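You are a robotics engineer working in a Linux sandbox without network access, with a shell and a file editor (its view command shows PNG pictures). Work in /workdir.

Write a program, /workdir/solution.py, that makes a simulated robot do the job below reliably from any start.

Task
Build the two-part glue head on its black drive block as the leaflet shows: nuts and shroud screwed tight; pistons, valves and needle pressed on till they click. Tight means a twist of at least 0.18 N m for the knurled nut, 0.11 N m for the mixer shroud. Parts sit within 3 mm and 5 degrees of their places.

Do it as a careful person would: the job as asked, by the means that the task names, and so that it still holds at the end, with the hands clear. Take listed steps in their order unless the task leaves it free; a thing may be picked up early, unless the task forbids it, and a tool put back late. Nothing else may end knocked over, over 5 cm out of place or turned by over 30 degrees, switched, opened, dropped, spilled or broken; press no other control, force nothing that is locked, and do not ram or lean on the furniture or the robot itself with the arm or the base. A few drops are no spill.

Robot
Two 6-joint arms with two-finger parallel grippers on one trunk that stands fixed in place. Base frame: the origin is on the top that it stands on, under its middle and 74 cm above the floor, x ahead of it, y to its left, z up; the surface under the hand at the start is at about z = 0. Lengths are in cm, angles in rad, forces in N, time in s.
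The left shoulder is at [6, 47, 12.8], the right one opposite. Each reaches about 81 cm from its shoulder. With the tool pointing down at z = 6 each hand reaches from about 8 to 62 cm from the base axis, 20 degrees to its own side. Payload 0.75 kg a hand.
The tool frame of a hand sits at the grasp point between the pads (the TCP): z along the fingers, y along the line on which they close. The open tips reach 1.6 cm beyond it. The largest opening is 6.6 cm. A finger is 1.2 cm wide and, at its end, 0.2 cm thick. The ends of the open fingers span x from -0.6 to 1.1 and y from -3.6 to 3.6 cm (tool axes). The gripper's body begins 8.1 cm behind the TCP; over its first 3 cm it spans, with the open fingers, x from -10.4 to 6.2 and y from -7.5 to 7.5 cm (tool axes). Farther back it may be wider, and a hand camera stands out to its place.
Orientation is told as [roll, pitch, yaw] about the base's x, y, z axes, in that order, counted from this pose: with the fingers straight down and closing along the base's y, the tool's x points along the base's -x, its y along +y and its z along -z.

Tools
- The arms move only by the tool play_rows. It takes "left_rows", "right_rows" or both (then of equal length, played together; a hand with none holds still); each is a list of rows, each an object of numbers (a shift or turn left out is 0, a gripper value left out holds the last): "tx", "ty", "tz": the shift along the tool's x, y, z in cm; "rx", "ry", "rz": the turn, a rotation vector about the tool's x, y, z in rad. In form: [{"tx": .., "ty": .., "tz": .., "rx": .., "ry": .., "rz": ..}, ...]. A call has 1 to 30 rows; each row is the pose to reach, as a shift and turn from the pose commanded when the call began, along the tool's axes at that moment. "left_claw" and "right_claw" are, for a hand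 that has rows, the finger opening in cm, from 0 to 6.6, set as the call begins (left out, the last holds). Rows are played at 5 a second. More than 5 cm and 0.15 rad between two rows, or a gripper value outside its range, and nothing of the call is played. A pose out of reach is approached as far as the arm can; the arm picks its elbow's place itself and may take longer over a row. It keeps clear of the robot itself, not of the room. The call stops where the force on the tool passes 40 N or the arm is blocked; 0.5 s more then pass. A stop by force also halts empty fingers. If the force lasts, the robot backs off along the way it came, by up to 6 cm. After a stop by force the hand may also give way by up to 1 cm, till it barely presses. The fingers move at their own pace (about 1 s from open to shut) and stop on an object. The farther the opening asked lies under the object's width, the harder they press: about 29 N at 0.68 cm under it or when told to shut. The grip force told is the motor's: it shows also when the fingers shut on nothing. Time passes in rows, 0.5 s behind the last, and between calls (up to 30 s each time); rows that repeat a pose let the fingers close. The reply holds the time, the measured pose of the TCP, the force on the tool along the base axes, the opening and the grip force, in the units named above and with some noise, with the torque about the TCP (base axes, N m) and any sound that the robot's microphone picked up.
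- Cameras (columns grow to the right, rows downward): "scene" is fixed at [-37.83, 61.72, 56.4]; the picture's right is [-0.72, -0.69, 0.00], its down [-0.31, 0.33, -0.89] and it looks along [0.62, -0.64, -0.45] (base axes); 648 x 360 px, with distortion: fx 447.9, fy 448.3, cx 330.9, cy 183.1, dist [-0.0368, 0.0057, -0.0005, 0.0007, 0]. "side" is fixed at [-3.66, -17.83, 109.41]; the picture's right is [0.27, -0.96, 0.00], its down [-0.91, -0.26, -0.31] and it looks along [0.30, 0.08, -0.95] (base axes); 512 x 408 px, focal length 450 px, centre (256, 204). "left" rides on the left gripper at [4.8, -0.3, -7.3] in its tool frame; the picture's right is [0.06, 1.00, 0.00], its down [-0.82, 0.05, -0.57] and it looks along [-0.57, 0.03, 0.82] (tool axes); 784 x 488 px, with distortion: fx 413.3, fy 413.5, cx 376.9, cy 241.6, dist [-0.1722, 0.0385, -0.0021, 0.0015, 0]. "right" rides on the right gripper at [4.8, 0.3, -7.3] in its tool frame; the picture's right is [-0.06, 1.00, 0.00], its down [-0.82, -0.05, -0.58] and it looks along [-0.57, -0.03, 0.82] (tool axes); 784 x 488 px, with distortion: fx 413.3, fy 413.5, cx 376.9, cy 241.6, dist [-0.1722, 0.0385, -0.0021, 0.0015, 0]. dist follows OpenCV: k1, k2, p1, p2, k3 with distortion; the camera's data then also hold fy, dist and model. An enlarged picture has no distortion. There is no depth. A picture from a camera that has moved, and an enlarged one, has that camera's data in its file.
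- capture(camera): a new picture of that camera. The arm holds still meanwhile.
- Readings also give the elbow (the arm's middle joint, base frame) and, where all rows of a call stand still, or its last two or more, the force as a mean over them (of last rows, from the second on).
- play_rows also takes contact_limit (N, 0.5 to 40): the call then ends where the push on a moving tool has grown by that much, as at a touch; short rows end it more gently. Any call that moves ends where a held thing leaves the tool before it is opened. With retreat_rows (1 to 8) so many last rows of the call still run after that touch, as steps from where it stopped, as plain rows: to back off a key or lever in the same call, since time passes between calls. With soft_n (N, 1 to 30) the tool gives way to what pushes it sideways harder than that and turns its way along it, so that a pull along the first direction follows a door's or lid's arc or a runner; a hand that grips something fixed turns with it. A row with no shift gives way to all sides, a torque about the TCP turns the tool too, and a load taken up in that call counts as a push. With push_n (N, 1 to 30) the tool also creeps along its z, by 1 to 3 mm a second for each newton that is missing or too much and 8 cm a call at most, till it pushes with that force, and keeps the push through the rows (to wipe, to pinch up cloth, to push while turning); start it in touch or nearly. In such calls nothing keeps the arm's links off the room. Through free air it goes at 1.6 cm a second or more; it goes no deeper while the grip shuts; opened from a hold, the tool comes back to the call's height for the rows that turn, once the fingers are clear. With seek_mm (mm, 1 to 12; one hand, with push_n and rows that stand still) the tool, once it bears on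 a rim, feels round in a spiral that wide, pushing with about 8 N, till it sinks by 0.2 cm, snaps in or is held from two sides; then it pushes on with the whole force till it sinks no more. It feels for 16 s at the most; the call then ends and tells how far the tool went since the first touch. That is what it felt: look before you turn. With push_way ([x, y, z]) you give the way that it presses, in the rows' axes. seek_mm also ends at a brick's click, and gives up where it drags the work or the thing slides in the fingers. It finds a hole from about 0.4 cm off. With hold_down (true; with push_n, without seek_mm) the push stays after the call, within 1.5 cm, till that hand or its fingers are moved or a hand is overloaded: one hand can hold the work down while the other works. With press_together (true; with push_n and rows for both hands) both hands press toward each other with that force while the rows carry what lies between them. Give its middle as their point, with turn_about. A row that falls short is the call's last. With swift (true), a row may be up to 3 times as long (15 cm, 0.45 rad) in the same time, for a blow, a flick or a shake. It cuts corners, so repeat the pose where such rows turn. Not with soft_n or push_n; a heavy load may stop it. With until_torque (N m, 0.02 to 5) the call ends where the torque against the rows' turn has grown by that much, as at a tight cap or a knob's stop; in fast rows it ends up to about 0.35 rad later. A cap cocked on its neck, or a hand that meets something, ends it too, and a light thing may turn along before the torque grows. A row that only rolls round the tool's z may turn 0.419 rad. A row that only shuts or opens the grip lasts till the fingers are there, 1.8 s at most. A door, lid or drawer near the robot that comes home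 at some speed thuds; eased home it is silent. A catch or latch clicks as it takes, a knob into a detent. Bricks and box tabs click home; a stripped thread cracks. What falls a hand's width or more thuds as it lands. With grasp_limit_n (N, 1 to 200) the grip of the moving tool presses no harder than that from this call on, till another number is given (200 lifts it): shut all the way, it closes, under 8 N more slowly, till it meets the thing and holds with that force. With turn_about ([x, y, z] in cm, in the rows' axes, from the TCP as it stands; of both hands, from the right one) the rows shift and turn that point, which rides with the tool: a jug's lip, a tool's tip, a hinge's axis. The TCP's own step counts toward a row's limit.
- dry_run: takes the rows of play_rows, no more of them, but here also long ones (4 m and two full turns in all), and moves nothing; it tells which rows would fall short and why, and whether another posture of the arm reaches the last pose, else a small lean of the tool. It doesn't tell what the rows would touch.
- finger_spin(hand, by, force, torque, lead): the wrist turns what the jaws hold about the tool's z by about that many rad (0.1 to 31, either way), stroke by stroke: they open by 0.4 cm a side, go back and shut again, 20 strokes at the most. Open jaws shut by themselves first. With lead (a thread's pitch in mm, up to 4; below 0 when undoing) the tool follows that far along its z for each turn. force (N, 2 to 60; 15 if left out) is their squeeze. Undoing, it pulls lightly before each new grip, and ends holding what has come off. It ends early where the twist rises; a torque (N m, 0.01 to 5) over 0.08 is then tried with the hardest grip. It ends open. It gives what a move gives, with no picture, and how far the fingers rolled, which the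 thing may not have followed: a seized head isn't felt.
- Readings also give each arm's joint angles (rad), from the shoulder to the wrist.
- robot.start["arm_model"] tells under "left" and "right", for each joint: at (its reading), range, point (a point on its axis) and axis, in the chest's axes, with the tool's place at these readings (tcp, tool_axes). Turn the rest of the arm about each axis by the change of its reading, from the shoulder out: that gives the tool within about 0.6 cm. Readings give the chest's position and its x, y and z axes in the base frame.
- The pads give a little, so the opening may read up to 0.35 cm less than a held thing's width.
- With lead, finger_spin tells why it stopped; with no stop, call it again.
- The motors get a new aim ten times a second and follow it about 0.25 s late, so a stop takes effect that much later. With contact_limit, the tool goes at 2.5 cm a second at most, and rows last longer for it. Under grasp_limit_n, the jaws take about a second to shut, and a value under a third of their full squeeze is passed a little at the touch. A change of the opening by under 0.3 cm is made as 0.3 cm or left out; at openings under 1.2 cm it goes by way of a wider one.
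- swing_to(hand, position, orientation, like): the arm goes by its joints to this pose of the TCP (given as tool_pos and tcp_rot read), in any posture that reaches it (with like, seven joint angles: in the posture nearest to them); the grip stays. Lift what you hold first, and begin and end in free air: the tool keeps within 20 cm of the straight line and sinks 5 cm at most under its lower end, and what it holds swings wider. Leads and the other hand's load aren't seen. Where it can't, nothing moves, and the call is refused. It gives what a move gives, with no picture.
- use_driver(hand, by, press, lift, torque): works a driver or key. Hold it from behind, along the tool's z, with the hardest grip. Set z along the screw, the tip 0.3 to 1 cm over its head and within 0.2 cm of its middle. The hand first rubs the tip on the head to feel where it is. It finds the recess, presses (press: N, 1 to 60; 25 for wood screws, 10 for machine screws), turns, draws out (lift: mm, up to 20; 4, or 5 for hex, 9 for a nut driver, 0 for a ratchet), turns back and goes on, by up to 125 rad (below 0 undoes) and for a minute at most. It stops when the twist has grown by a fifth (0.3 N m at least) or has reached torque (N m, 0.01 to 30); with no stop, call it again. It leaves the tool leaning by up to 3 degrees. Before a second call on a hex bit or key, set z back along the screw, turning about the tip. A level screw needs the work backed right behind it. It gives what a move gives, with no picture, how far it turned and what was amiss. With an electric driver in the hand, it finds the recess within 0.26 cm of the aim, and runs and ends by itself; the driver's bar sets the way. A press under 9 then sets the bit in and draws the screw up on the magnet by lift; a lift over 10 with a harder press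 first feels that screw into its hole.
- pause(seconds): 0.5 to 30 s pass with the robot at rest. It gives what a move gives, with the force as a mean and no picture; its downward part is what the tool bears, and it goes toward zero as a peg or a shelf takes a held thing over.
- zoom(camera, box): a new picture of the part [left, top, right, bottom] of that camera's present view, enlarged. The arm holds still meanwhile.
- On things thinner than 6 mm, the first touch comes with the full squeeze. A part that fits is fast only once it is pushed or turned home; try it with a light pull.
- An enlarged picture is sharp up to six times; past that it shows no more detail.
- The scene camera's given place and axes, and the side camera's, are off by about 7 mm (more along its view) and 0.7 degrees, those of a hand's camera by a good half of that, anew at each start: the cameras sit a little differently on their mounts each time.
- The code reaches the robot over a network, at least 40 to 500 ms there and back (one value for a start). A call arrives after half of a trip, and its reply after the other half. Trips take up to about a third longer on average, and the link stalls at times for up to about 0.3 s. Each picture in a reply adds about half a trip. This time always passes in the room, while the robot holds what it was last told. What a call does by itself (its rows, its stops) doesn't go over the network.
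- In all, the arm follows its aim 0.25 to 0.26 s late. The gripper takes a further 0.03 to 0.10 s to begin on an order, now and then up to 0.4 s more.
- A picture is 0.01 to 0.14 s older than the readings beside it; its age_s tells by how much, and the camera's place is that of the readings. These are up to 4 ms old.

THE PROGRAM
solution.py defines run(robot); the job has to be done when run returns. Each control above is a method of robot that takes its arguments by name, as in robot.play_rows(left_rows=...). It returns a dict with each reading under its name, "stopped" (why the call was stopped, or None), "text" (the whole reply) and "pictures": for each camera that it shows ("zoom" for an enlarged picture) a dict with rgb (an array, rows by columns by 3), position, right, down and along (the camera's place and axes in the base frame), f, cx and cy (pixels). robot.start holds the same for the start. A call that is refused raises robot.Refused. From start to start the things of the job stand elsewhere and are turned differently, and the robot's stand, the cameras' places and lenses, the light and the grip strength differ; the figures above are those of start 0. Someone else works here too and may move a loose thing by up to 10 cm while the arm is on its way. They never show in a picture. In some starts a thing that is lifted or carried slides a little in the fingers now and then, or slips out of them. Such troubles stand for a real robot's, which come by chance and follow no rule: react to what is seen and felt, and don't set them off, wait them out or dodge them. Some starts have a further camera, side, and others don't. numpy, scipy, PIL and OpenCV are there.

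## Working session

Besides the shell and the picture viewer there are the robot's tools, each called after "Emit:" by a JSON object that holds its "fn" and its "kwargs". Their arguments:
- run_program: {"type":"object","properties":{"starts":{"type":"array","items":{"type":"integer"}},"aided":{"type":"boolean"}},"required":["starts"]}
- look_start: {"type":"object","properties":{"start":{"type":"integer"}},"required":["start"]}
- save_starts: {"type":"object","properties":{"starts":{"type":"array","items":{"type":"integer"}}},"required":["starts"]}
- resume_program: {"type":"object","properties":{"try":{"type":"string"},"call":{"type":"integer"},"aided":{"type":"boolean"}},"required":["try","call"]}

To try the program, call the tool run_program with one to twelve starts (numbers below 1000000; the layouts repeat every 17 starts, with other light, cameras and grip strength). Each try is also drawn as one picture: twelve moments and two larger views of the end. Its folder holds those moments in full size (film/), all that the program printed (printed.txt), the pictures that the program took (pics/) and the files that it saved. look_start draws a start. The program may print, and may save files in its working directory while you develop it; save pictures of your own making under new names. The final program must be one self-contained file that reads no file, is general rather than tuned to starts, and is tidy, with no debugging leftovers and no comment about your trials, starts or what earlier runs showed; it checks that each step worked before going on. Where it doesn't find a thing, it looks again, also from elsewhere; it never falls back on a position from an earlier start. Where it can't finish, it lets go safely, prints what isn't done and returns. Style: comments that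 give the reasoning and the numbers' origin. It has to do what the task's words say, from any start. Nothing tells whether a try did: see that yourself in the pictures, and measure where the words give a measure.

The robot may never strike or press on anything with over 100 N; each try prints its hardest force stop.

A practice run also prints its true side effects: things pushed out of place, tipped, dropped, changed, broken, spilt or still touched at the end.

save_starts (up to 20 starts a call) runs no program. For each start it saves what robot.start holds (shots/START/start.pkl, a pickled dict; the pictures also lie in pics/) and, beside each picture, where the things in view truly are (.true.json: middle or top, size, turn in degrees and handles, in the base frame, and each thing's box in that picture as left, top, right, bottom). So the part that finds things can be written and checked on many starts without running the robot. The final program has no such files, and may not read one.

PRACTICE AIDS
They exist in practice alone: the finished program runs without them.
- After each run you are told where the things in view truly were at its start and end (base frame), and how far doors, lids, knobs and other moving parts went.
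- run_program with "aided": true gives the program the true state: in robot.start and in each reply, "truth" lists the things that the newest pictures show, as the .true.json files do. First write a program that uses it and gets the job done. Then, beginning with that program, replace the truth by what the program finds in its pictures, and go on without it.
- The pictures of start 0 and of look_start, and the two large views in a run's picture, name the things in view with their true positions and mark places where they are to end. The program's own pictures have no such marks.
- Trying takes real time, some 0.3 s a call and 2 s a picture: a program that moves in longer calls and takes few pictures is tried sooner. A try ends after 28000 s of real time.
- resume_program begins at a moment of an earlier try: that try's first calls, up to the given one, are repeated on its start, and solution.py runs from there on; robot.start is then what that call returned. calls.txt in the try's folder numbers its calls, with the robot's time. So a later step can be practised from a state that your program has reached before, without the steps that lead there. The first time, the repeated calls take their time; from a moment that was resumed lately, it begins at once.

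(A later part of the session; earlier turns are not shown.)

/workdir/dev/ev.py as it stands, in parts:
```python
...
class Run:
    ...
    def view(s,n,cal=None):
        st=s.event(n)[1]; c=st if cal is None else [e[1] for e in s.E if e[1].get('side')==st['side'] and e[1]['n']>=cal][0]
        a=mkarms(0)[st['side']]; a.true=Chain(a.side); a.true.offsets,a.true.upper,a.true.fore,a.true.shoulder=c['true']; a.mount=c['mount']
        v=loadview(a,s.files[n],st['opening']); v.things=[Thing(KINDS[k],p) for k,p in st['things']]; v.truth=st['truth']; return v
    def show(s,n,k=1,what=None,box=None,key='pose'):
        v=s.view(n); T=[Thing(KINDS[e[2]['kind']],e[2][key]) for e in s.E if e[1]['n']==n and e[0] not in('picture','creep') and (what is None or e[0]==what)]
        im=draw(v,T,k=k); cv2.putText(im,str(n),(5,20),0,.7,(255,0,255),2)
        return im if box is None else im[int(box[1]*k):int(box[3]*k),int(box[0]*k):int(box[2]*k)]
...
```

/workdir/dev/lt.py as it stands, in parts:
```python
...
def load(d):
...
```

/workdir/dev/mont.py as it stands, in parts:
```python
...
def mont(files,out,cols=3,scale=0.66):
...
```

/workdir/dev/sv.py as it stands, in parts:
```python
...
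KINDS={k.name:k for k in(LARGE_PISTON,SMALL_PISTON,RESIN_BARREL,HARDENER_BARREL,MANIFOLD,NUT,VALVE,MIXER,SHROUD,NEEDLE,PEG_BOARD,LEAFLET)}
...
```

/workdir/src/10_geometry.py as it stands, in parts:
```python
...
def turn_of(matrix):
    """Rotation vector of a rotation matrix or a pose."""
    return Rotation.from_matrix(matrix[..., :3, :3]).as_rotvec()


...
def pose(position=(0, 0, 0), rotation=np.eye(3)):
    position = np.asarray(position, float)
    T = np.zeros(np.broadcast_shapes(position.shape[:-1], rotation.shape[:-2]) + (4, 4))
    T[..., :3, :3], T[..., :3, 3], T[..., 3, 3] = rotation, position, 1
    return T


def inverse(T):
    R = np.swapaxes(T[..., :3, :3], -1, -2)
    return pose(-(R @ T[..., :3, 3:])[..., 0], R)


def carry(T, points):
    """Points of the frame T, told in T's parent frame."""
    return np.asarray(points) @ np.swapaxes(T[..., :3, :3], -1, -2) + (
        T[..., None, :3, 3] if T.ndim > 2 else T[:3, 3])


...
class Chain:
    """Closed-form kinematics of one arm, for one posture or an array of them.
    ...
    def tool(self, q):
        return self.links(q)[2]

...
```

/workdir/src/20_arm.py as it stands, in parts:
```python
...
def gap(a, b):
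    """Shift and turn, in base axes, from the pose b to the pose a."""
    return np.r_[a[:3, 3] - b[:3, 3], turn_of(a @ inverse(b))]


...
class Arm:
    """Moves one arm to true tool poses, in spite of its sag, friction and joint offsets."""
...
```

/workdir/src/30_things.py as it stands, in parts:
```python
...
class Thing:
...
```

```bash
cd /workdir/dev; cat > t137.py <<'EOF'
from ev import *
r=Run('049_start137')
for e in r.E:
    if e[0]=='picture' and e[1]['n']>60:
        f=r.files[e[1]['n']]; j=json.load(open(f[:-4]+'.json'))
        print(e[1]['n'],e[1]['side'],'moved since reply',e[2][:3],(e[2][3:]*1000).round(1),'age',j.get('age_s'),'q',e[1]['q'])
    if e[0]=='anchor':
        d=e[2]; M=d['pose']@inverse(d['prior']); s=carry(d['prior'],[0,2.1,4.6]); print('   anchor corr at seat',carry(M,s)-s,'block',d['prior'][:3,3],np.degrees(turn_of(d['prior'])[2]))
    if e[0] in('in hand','before'):
        d=e[2]; print('  ',e[0],Thing(KINDS[d['kind']],d['pose']).middle,[(o['centre'],o.get('tilt')) for o in e[1]['truth'] if o['name']==d['kind']])
v=r.view(73); print(v.arm.mount, v.arm.told_mount, v.tool)
mont([r.show(n) for n in(66,73,99,172)],'/tmp/a.png',2,.9)
EOF
OMP_NUM_THREADS=1 python3 t137.py; grep " off " ../runs/049_start137/log.txt; head -16 ../runs/049_start137/log.txt | cut -c1-100
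```

```text
61 right moved since reply [0.08 0.07 0.04] [ 0.4 -2.  -1.4] age 0.105 q [ 0.58 -0.15  1.83  0.21  1.32  1.52]
63 right moved since reply [0.05 0.05 0.01] [ 1.7  0.8 -3.1] age 0.089 q [1.14 0.1  1.69 0.76 1.22 1.4 ]
66 left moved since reply [-0.28  0.24 -0.23] [-0.3 -1.1 -1.2] age 0.087 q [ 0.93  0.74  1.03  0.04  1.41 -0.09]
   before [37.72  3.15  0.78] [([37.3, 3.2, 0.9], 0)]
73 left moved since reply [-0.31  0.3  -0.25] [ 0.2 -0.5 -0.2] age 0.105 q [1.09 0.29 1.64 0.04 1.26 0.06]
   in hand [24.85  8.99  7.66] [([24.3, 9.0, 7.8], 0)]
   anchor corr at seat [-0.02 -0.   -0.06] block [25.04  7.    0.  ] -0.22494858325444847
87 left moved since reply [-0.33  0.28 -0.19] [-0.2 -0.2  0.5] age 0.11 q [1.09 0.29 1.65 0.04 1.27 0.06]
   in hand [24.7   9.34  7.62] [([24.2, 9.3, 7.8], 0)]
   anchor corr at seat [-0.04 -0.02 -0.04] block [25.04  7.    0.  ] -0.22494858325444847
99 left moved since reply [-0.3   0.27 -0.17] [ 0.9 -0.6  1.9] age 0.102 q [1.09 0.3  1.63 0.04 1.3  0.06]
   in hand [24.85  9.41  7.61] [([24.3, 9.4, 7.8], 1)]
   anchor corr at seat [-0.03 -0.03 -0.06] block [25.04  7.    0.  ] -0.22494858325444847
116 right moved since reply [-0.01 -0.02 -0.06] [ 0.1  0.3 -0. ] age 0.099 q [ 0.96 -0.07  2.28  0.01  0.94 -0.05]
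   before [ 21.89 -24.21   0.81] [([27.5, -22.6, 0.9], 0)]
118 right moved since reply [ 0.03 -0.02  0.07] [ 2.4  1.2 -3.6] age 0.097 q [ 0.62 -0.41  2.12  0.5   1.35  1.62]
120 right moved since reply [0.03 0.02 0.04] [ 1.  -0.2 -0.9] age 0.099 q [ 0.47 -0.28  1.95  0.55  1.37  1.48]
123 right moved since reply [ 0.   -0.01  0.02] [ 0.7  1.5 -1. ] age 0.109 q [ 0.48  0.57  1.65  0.58  1.73 -2.59]
   before [ 29.68 -22.     0.8 ] [([29.3, -22.1, 0.9], 0)]
125 right moved since reply [0.   0.04 0.01] [ 1.  -2.2 -2.2] age 0.096 q [ 0.81  0.12  2.03  0.    0.99 -0.26]
   before [ 29.75 -22.04   0.8 ] [([29.3, -22.1, 0.9], 0)]
142 right moved since reply [ 0.02  0.02 -0.02] [ 1.2  0.1 -1.2] age 0.087 q [1.22 0.79 0.78 0.   1.58 0.41]
   in hand [25.02  5.03  7.82] [([24.5, 5.0, 7.9], 0)]
   anchor corr at seat [-0.05  0.03 -0.02] block [25.04  7.    0.  ] -0.22494858325444847
164 left moved since reply [-0.39  0.21 -0.25] [-1.2 -0.9 -1.5] age 0.103 q [ 0.8  -0.15  2.25  0.03  1.08 -0.02]
   before [24.89 26.99  2.36] [([24.3, 27.1, 2.5], 0)]
172 left moved since reply [-0.3   0.26 -0.3 ] [-0.4  0.3 -0.3] age 0.107 q [1.09 0.25 1.59 0.04 1.34 0.07]
   in hand [24.98  8.94  9.52] [([24.5, 9.0, 10.3], 0)]
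   anchor corr at seat [-0.02 -0.02 -0.01] block [25.04  7.    0.  ] -0.22494858325444847
188 left moved since reply [-0.32  0.27 -0.2 ] [-0.6  0.  -0.3] age 0.083 q [1.09 0.24 1.59 0.03 1.35 0.07]
[[ 0.06 -0.82 -0.57  4.27]
 [ 1.    0.05  0.03 -0.26]
 [-0.   -0.57  0.82 -8.17]
 [ 0.    0.    0.    1.  ]] [[ 0.06 -0.82 -0.57  4.79]
 [ 1.    0.05  0.03 -0.28]
 [ 0.   -0.58  0.82 -7.31]
 [ 0.    0.    0.    1.  ]] [[-0.46  0.89 -0.01 24.72]
 [ 0.89  0.46  0.    9.15]
 [ 0.   -0.   -1.    9.  ]
 [ 0.    0.    0.    1.  ]]
63 left off [ 16.79  -4.45   3.17 -42.99 -48.03 -42.2 ] upper [ 6.    0.   29.92] 29.926309134730023 sh [-0.01 -0.16 -0.2  -0.92  4.79 -0.3 ] mount [-0.52  0.02 -0.86 -0.49  1.99  1.2 ]
63 right off [ -4.77   4.94   1.2    2.79 -17.34  12.17] upper [ 6.    0.   29.95] 29.963424043535916 sh [ 0.01  0.16 -0.06 -3.37 -5.15 -0.08] mount [ 0.59  0.3  -0.8  -1.02 -4.85 -0.18]
2 first q 0.70 a 222
4 cal q 0.62 a 332
6 cal q 0.61 a 338
8 cal q 0.61 a 351
10 cal q 0.58 a 324
12 cal q 0.56 a 325
14 cal q 0.60 a 273
29 first q 0.70 a 184
31 cal q 0.69 a 335
33 cal q 0.64 a 278
35 cal q 0.64 a 308
37 cal q 0.66 a 296
39 cal q 0.63 a 317
41 cal q 0.63 a 264
53 find leaflet [54.73  7.42] z0.8 c0.75 q0.78 s1.15; [55.38 15.47] z0.8 c0.68 q0.57 s0.91
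53 find peg board [ 35.55 -14.45] z1.0 c0.96 q0.68 s1.16; [ 35.55 -14.45] z1.0 c0.95 q0.68 s1.16
```

View /tmp/a.png

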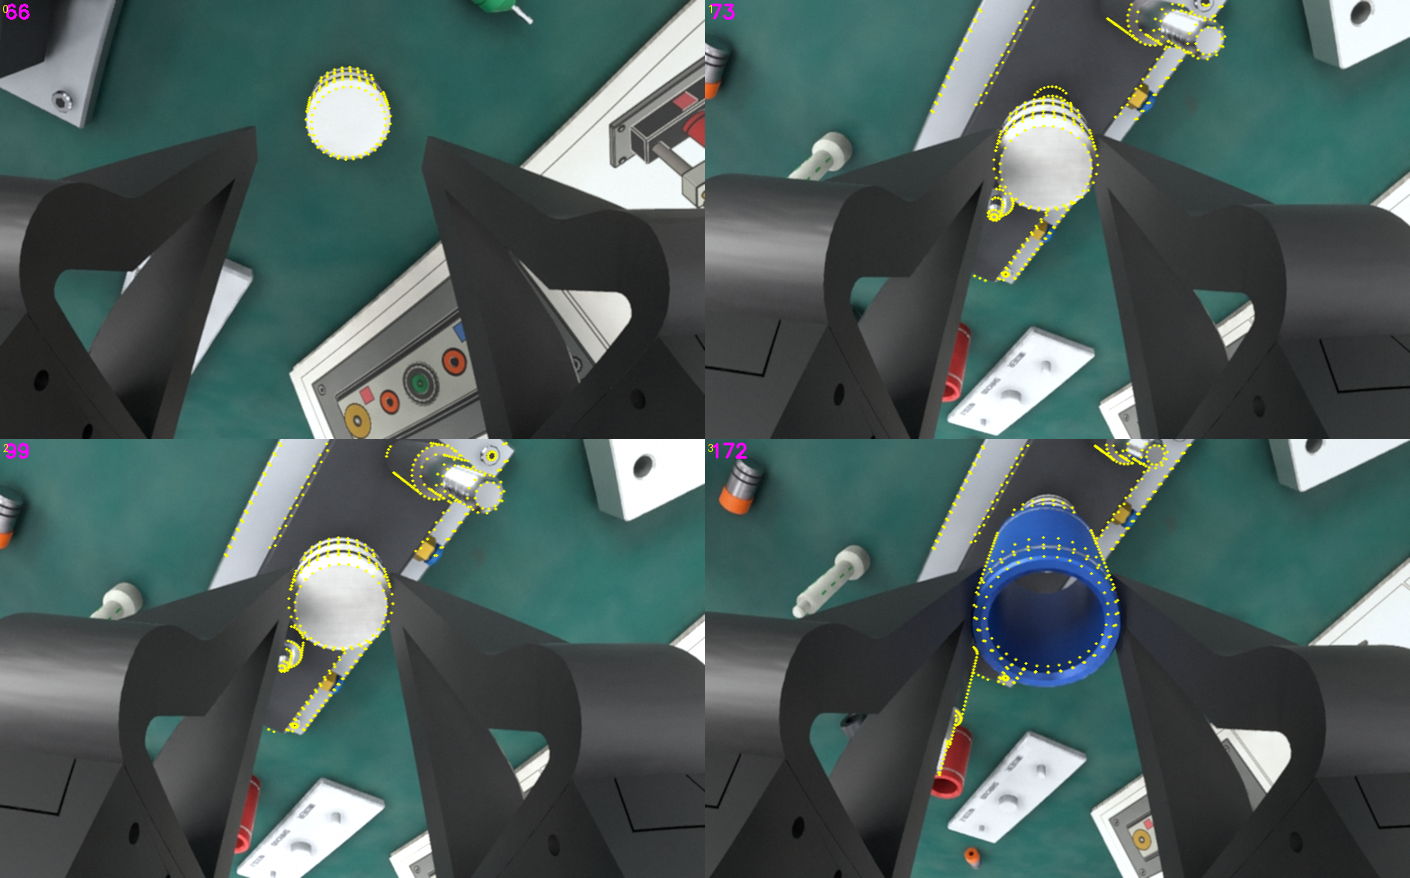

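```bash
cd /workdir/dev; cat > tmount.py <<'EOF'
from ev import *
rows=[]
for d in sorted(glob.glob('/workdir/runs/04[1345]*')+glob.glob('/workdir/runs/03[2356]*')+glob.glob('/workdir/runs/049*')):
    try: E,calls=pickle.load(open(d+'/events.pkl','rb'))
    except Exception: continue
    o=[]
    for side in('left','right'):
        ch=Chain(side); D=np.array([np.r_[ch.tool(e[1]['q'])[:3,:3].T@e[2][:3],1000*ch.tool(e[1]['q'])[:3,:3].T@e[2][3:]] for e in E if e[0]=='picture' and e[1]['side']==side])
        o.append(np.median(D,0))
    rows.append((d.split('/')[-1],*o))
A=np.array([np.r_[r[1],r[2]] for r in rows]); print(len(A),'runs; sd',A.std(0),'median abs',np.median(abs(A),0))
for r in rows:
    if max(abs(r[1][:3]).max(),abs(r[2][:3]).max())>.06 or max(abs(r[1][3:]).max(),abs(r[2][3:]).max())>2.5: print(*r)
EOF
OMP_NUM_THREADS=1 python3 tmount.py; cat ../runs/049_start137/pics/000_left.json; echo; cat ../runs/049_start137/pics/002_left.json 2>/dev/null | head -c 900
```

```text
97 runs; sd [0.06 0.05 0.04 0.52 0.55 0.87 0.03 0.01 0.02 0.52 0.47 0.85] median abs [0.03 0.04 0.01 0.32 0.37 0.75 0.01 0.01 0.01 0.33 0.36 0.58]
032_start37 [-0.03 -0.06  0.    0.52  0.34 -0.95] [-0.01  0.01  0.01 -0.2  -0.15 -0.  ]
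032_start39 [-0.04 -0.07 -0.02 -0.54 -0.62 -0.63] [-0.01  0.02  0.    0.14 -0.74  0.23]
032_start43 [-0.04 -0.03 -0.    0.4  -0.48  1.23] [-0.    0.    0.02 -0.42  0.18  2.51]
032_start44 [-0.04 -0.08 -0.03  0.32 -0.75  0.97] [-0.02 -0.    0.   -0.72  0.22  1.24]
033_start51 [ 0.02 -0.07 -0.01 -0.59 -0.43 -1.06] [-0.02 -0.    0.    0.41 -1.07  0.02]
033_start52 [ 0.02 -0.07  0.01  0.36 -1.05 -0.8 ] [-0.01  0.    0.01 -0.03 -0.15  0.44]
035_start59 [-0.11 -0.01  0.11  0.23  0.09 -1.14] [-0.02  0.02  0.    0.13 -0.55 -0.45]
035_start60 [ 0.08 -0.    0.02  0.05  0.21 -1.28] [ 0.18  0.03  0.12 -0.73  0.38  0.11]
035_start61 [ 0.03 -0.07 -0.    1.04 -0.12 -2.18] [-0.01  0.01  0.    0.08  0.05 -1.18]
035_start62 [ 0.    0.07 -0.01  0.08 -0.66 -0.18] [ 0.01  0.   -0.    0.17 -0.45  0.77]
035_start64 [-0.11 -0.06  0.14  0.55 -0.03  0.27] [-0.01  0.01  0.01 -0.66  0.    0.74]
035_start66 [ 0.02  0.06 -0.01 -1.38 -0.95 -0.26] [-0.01  0.   -0.    1.79 -1.33  0.94]
036_start60 [ 0.03 -0.03  0.   -0.03 -0.09 -0.76] [ 0.16  0.02  0.13 -0.36 -0.22  0.09]
036_start71 [-0.07 -0.   -0.03 -0.19 -0.24  0.43] [-0.01  0.01  0.01  0.36 -0.18  0.78]
036_start73 [ 0.01  0.06  0.03 -0.08  0.52 -1.06] [ 0.01  0.   -0.   -0.43 -0.08 -0.19]
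041_start100 [-0.03 -0.07 -0.01 -0.16 -0.24  0.11] [-0.03  0.    0.01  0.05 -0.22  0.99]
041_start102 [-0.06 -0.03 -0.   -0.03 -0.49  0.27] [-0.01  0.01  0.02 -0.02 -0.25  0.64]
041_start103 [-0.01 -0.04 -0.   -0.3  -0.38 -1.04] [0.07 0.02 0.05 0.13 0.1  0.08]
041_start94 [ 0.05 -0.06 -0.   -0.45  0.27  0.78] [-0.01  0.    0.01 -1.17 -0.09  1.52]
041_start97 [-0.07  0.06 -0.04 -0.32 -1.81 -0.15] [ 0.    0.01  0.01  0.16 -1.34  1.52]
041_start99 [-0.02  0.07 -0.04 -0.3  -0.25 -0.85] [-0.01  0.01  0.01 -0.23 -0.62  0.5 ]
043_start14 [ 0.07  0.03 -0.01  0.32 -0.48 -1.23] [-0.01 -0.01 -0.    0.31  0.16 -0.23]
043_start30 [ 0.13 -0.07  0.08  0.82  0.12 -1.21] [-0.01  0.01 -0.   -0.02  0.55 -0.42]
043_start4 [-0.   -0.06 -0.01  0.68  0.54 -0.75] [-0.02  0.   -0.    0.04 -0.55  0.01]
043_start97 [-0.06  0.08 -0.04 -0.82 -1.91 -0.09] [ 0.01  0.02  0.02  0.26 -0.44  0.98]
044_start107 [ 0.02 -0.1  -0.01  0.77  0.51 -0.65] [-0.02  0.01  0.   -0.53  0.51  0.1 ]
044_start109 [ 0.03  0.06  0.01 -1.01  0.51 -0.9 ] [ 0.    0.   -0.   -0.55 -0.76 -0.11]
044_start110 [ 0.04  0.02 -0.01  0.07 -0.28  1.94] [-0.   -0.01 -0.   -0.12  0.18  2.75]
044_start111 [ 0.01 -0.07  0.    0.74 -0.03  0.43] [-0.    0.01  0.01 -0.56 -0.31  1.46]
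044_start114 [ 0.05  0.07 -0.02  1.43 -0.34 -1.24] [ 0.01 -0.01  0.    0.03  0.22  0.17]
045_start114 [ 0.08  0.05  0.   -0.15 -0.84 -1.08] [-0.01 -0.01 -0.    0.52 -0.72  0.15]
045_start116 [-0.04 -0.05 -0.   -0.15 -0.28  2.06] [-0.01 -0.01  0.01 -0.21  0.13  3.15]
045_start117 [ 0.07 -0.01 -0.02  0.46 -0.34 -1.08] [-0.02 -0.   -0.01  0.03 -0.06 -0.25]
045_start120 [ 0.03 -0.07  0.01 -0.05 -0.06 -0.56] [-0.02  0.    0.01 -0.56  0.24 -0.18]
045_start123 [ 0.02 -0.08 -0.02  0.07 -0.49  0.23] [-0.01 -0.    0.   -0.46 -0.34  1.  ]
049_start137 [ 0.39 -0.1   0.25  0.32  0.07  0.28] [-0.01  0.02 -0.   -1.09 -0.04  0.83]
{"position": [22.79, 43.26, 36.01], "right": [-0.0589, 0.9982, 0.0043], "down": [0.8231, 0.0461, 0.5659], "along": [0.5647, 0.0369, -0.8245], "f": 413.3, "cx": 376.9, "cy": 241.6, "fy": 413.5, "dist": [-0.1722, 0.0385, -0.0021, 0.0015, 0], "model": "radial", "age_s": 0.104}
{"position": [24.6, 16.08, 41.29], "right": [-0.8544, 0.4974, -0.1503], "down": [0.5194, 0.8081, -0.2779], "along": [-0.0167, -0.3155, -0.9487], "f": 413.3, "cx": 376.9, "cy": 241.6, "fy": 413.5, "dist": [-0.1722, 0.0385, -0.0021, 0.0015, 0], "model": "radial", "age_s": 0.098}
```

Emit:
{"fn": "save_starts", "kwargs": {"starts": [137,60,59,64,30,107,114,116]}}

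```text
shots/137: start.pkl, pics/000_scene.true.json, pics/000_right.true.json, pics/000_left.true.json, pics/000_side.true.json
shots/60: start.pkl, pics/000_scene.true.json, pics/000_right.true.json, pics/000_left.true.json, pics/000_side.true.json
shots/59: start.pkl, pics/000_scene.true.json, pics/000_right.true.json, pics/000_left.true.json, pics/000_side.true.json
shots/64: start.pkl, pics/000_scene.true.json, pics/000_right.true.json, pics/000_left.true.json, pics/000_side.true.json
shots/30: start.pkl, pics/000_scene.true.json, pics/000_right.true.json, pics/000_left.true.json, pics/000_side.true.json
shots/107: start.pkl, pics/000_scene.true.json, pics/000_right.true.json, pics/000_left.true.json, pics/000_side.true.json
shots/114: start.pkl, pics/000_scene.true.json, pics/000_right.true.json, pics/000_left.true.json, pics/000_side.true.json
shots/116: start.pkl, pics/000_scene.true.json, pics/000_right.true.json, pics/000_left.true.json, pics/000_side.true.json
```

```bash
cd /workdir/dev; cat > tmount2.py <<'EOF'
from ev import *
for n in (137,60,59,64,30,107,114,116,4,14,0,1):
    class R: start=pickle.load(open(f'/workdir/shots/{n}/start.pkl','rb'))
    o=[]
    for side in('left','right'):
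        a=Arm(R,side); p=R.start['pictures'][side]
        C=pose(p['position'],Rotation.from_matrix(np.column_stack([p[k] for k in('right','down','along')])).as_matrix())
        M=inverse(a.chain.tool(a.q))@C; g=gap(M@inverse(a.told_mount),np.eye(4))
        o.append(np.r_[g[:3],g[3:]*1000])
    print(n,*o)
r=Run('049_start137'); print([ (c[0],list(c[2].keys())) for c in r.calls if c[0]=='capture'][0])
EOF
OMP_NUM_THREADS=1 python3 tmount2.py
```

```text
137 [ 0.45 -0.04  0.25 -0.24  0.39  0.5 ] [-0.04 -0.01 -0.   -0.06 -1.02  0.92]
60 [ 0.08 -0.06 -0.02 -0.28 -0.67 -0.35] [ 0.17  0.01  0.11 -0.37 -0.85  0.17]
59 [-0.12 -0.06  0.1   0.3  -0.19 -0.84] [ 0.01  0.01  0.   -0.   -0.59 -0.96]
64 [-0.05 -0.04  0.12  0.19  1.02  0.39] [-0.    0.01  0.01 -0.81  0.88  0.87]
30 [ 0.19 -0.09  0.04  0.61  0.82 -0.67] [ 0.    0.01  0.02  1.34  1.95 -0.54]
107 [ 0.08 -0.04 -0.02 -1.    0.66 -0.81] [-0.02  0.02  0.    0.08  0.47 -0.89]
114 [ 0.02  0.1  -0.    1.8  -1.37 -1.13] [ 0.   -0.01 -0.02  0.54 -0.49 -0.71]
116 [-0.02 -0.12 -0.03  1.22 -0.59  2.33] [ 0.   -0.01 -0.01  0.73 -0.77  3.91]
4 [ 0.1  -0.04 -0.04 -0.    0.85 -0.05] [-0.05  0.03 -0.01 -0.6  -0.48  0.61]
14 [ 0.05  0.08 -0.04  0.53 -1.13 -1.79] [-0.02 -0.01 -0.01 -0.65 -1.71 -0.23]
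0 [-0.06 -0.08 -0.02  0.01  0.04  0.76] [-0.01  0.02 -0.01 -0.23 -1.23  0.31]
1 [-0.03 -0.02 -0.04 -0.24 -0.84 -1.16] [ 0.02  0.03  0.   -0.39 -0.28 -1.37]
('capture', ['stopped', 'taken'])
```

```bash
cd /workdir; ls dev; cmp solution.py dev/final_v3.py && echo same; wc -l src/*
```

```text
__pycache__
aim.py
ba.pkl
ba.py
blockfit.py
blocks.pkl
blocks.py
body.py
body10.py
body2.py
body3.py
body4.py
body5.py
body6.py
body7.py
body8.py
body9.py
build.py
cal
cal2.py
cal4.py
calls.py
caltest.py
col.pkl
colstat.py
cr.py
crops.py
crs.py
dl.py
e1.py
e10.py
e2.py
e3.py
e4.py
e5.py
e6.py
e7.py
e8.py
e9.py
ed.py
ev.py
exa.py
falltest.py
final_v1.py
final_v2.py
final_v3.py
findtest.py
fr.py
fr2.py
fr3.py
fr4.py
fric.py
fric2.py
ft.py
gaps.py
grip1.py
hue.pkl
hue.py
hue2.py
hue3.py
inb.pkl
inb.py
inb2.py
inb3.py
inh.py
inhand.pkl
inhand.py
inhand2.py
inhand_fits.pkl
ins.py
kin1.pkl
kin1.py
layouts.py
lead.pkl
lead.py
lead2.py
lead3.py
lead4.py
lead5.py
lg.sh
lt.py
lt2.py
mock.py
mont.py
needle.py
needle2.py
needle3.py
needle4.py
needle_views.pkl
plandiag.py
plantest.py
plot.py
poses005.pkl
prof.py
rc.py
ref.py
rough.py
showlog.py
slides.py
st.py
sv.py
synth.py
synth2.py
t1.py
t137.py
t6.py
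t60.py
t67.py
t68.py
tmount.py
tmount2.py
tw.py
valve.py
vis0.py
vs.py
same
    19 src/00_head.py
   130 src/10_geometry.py
   261 src/20_arm.py
   226 src/30_things.py
   124 src/35_room.py
   174 src/40_grasps.py
   126 src/50_view.py
    62 src/55_fit.py
   199 src/56_find.py
    39 src/58_calibrate.py
   214 src/60_cell.py
   237 src/70_handling.py
   147 src/75_screwing.py
   218 src/80_job.py
  2176 total
```

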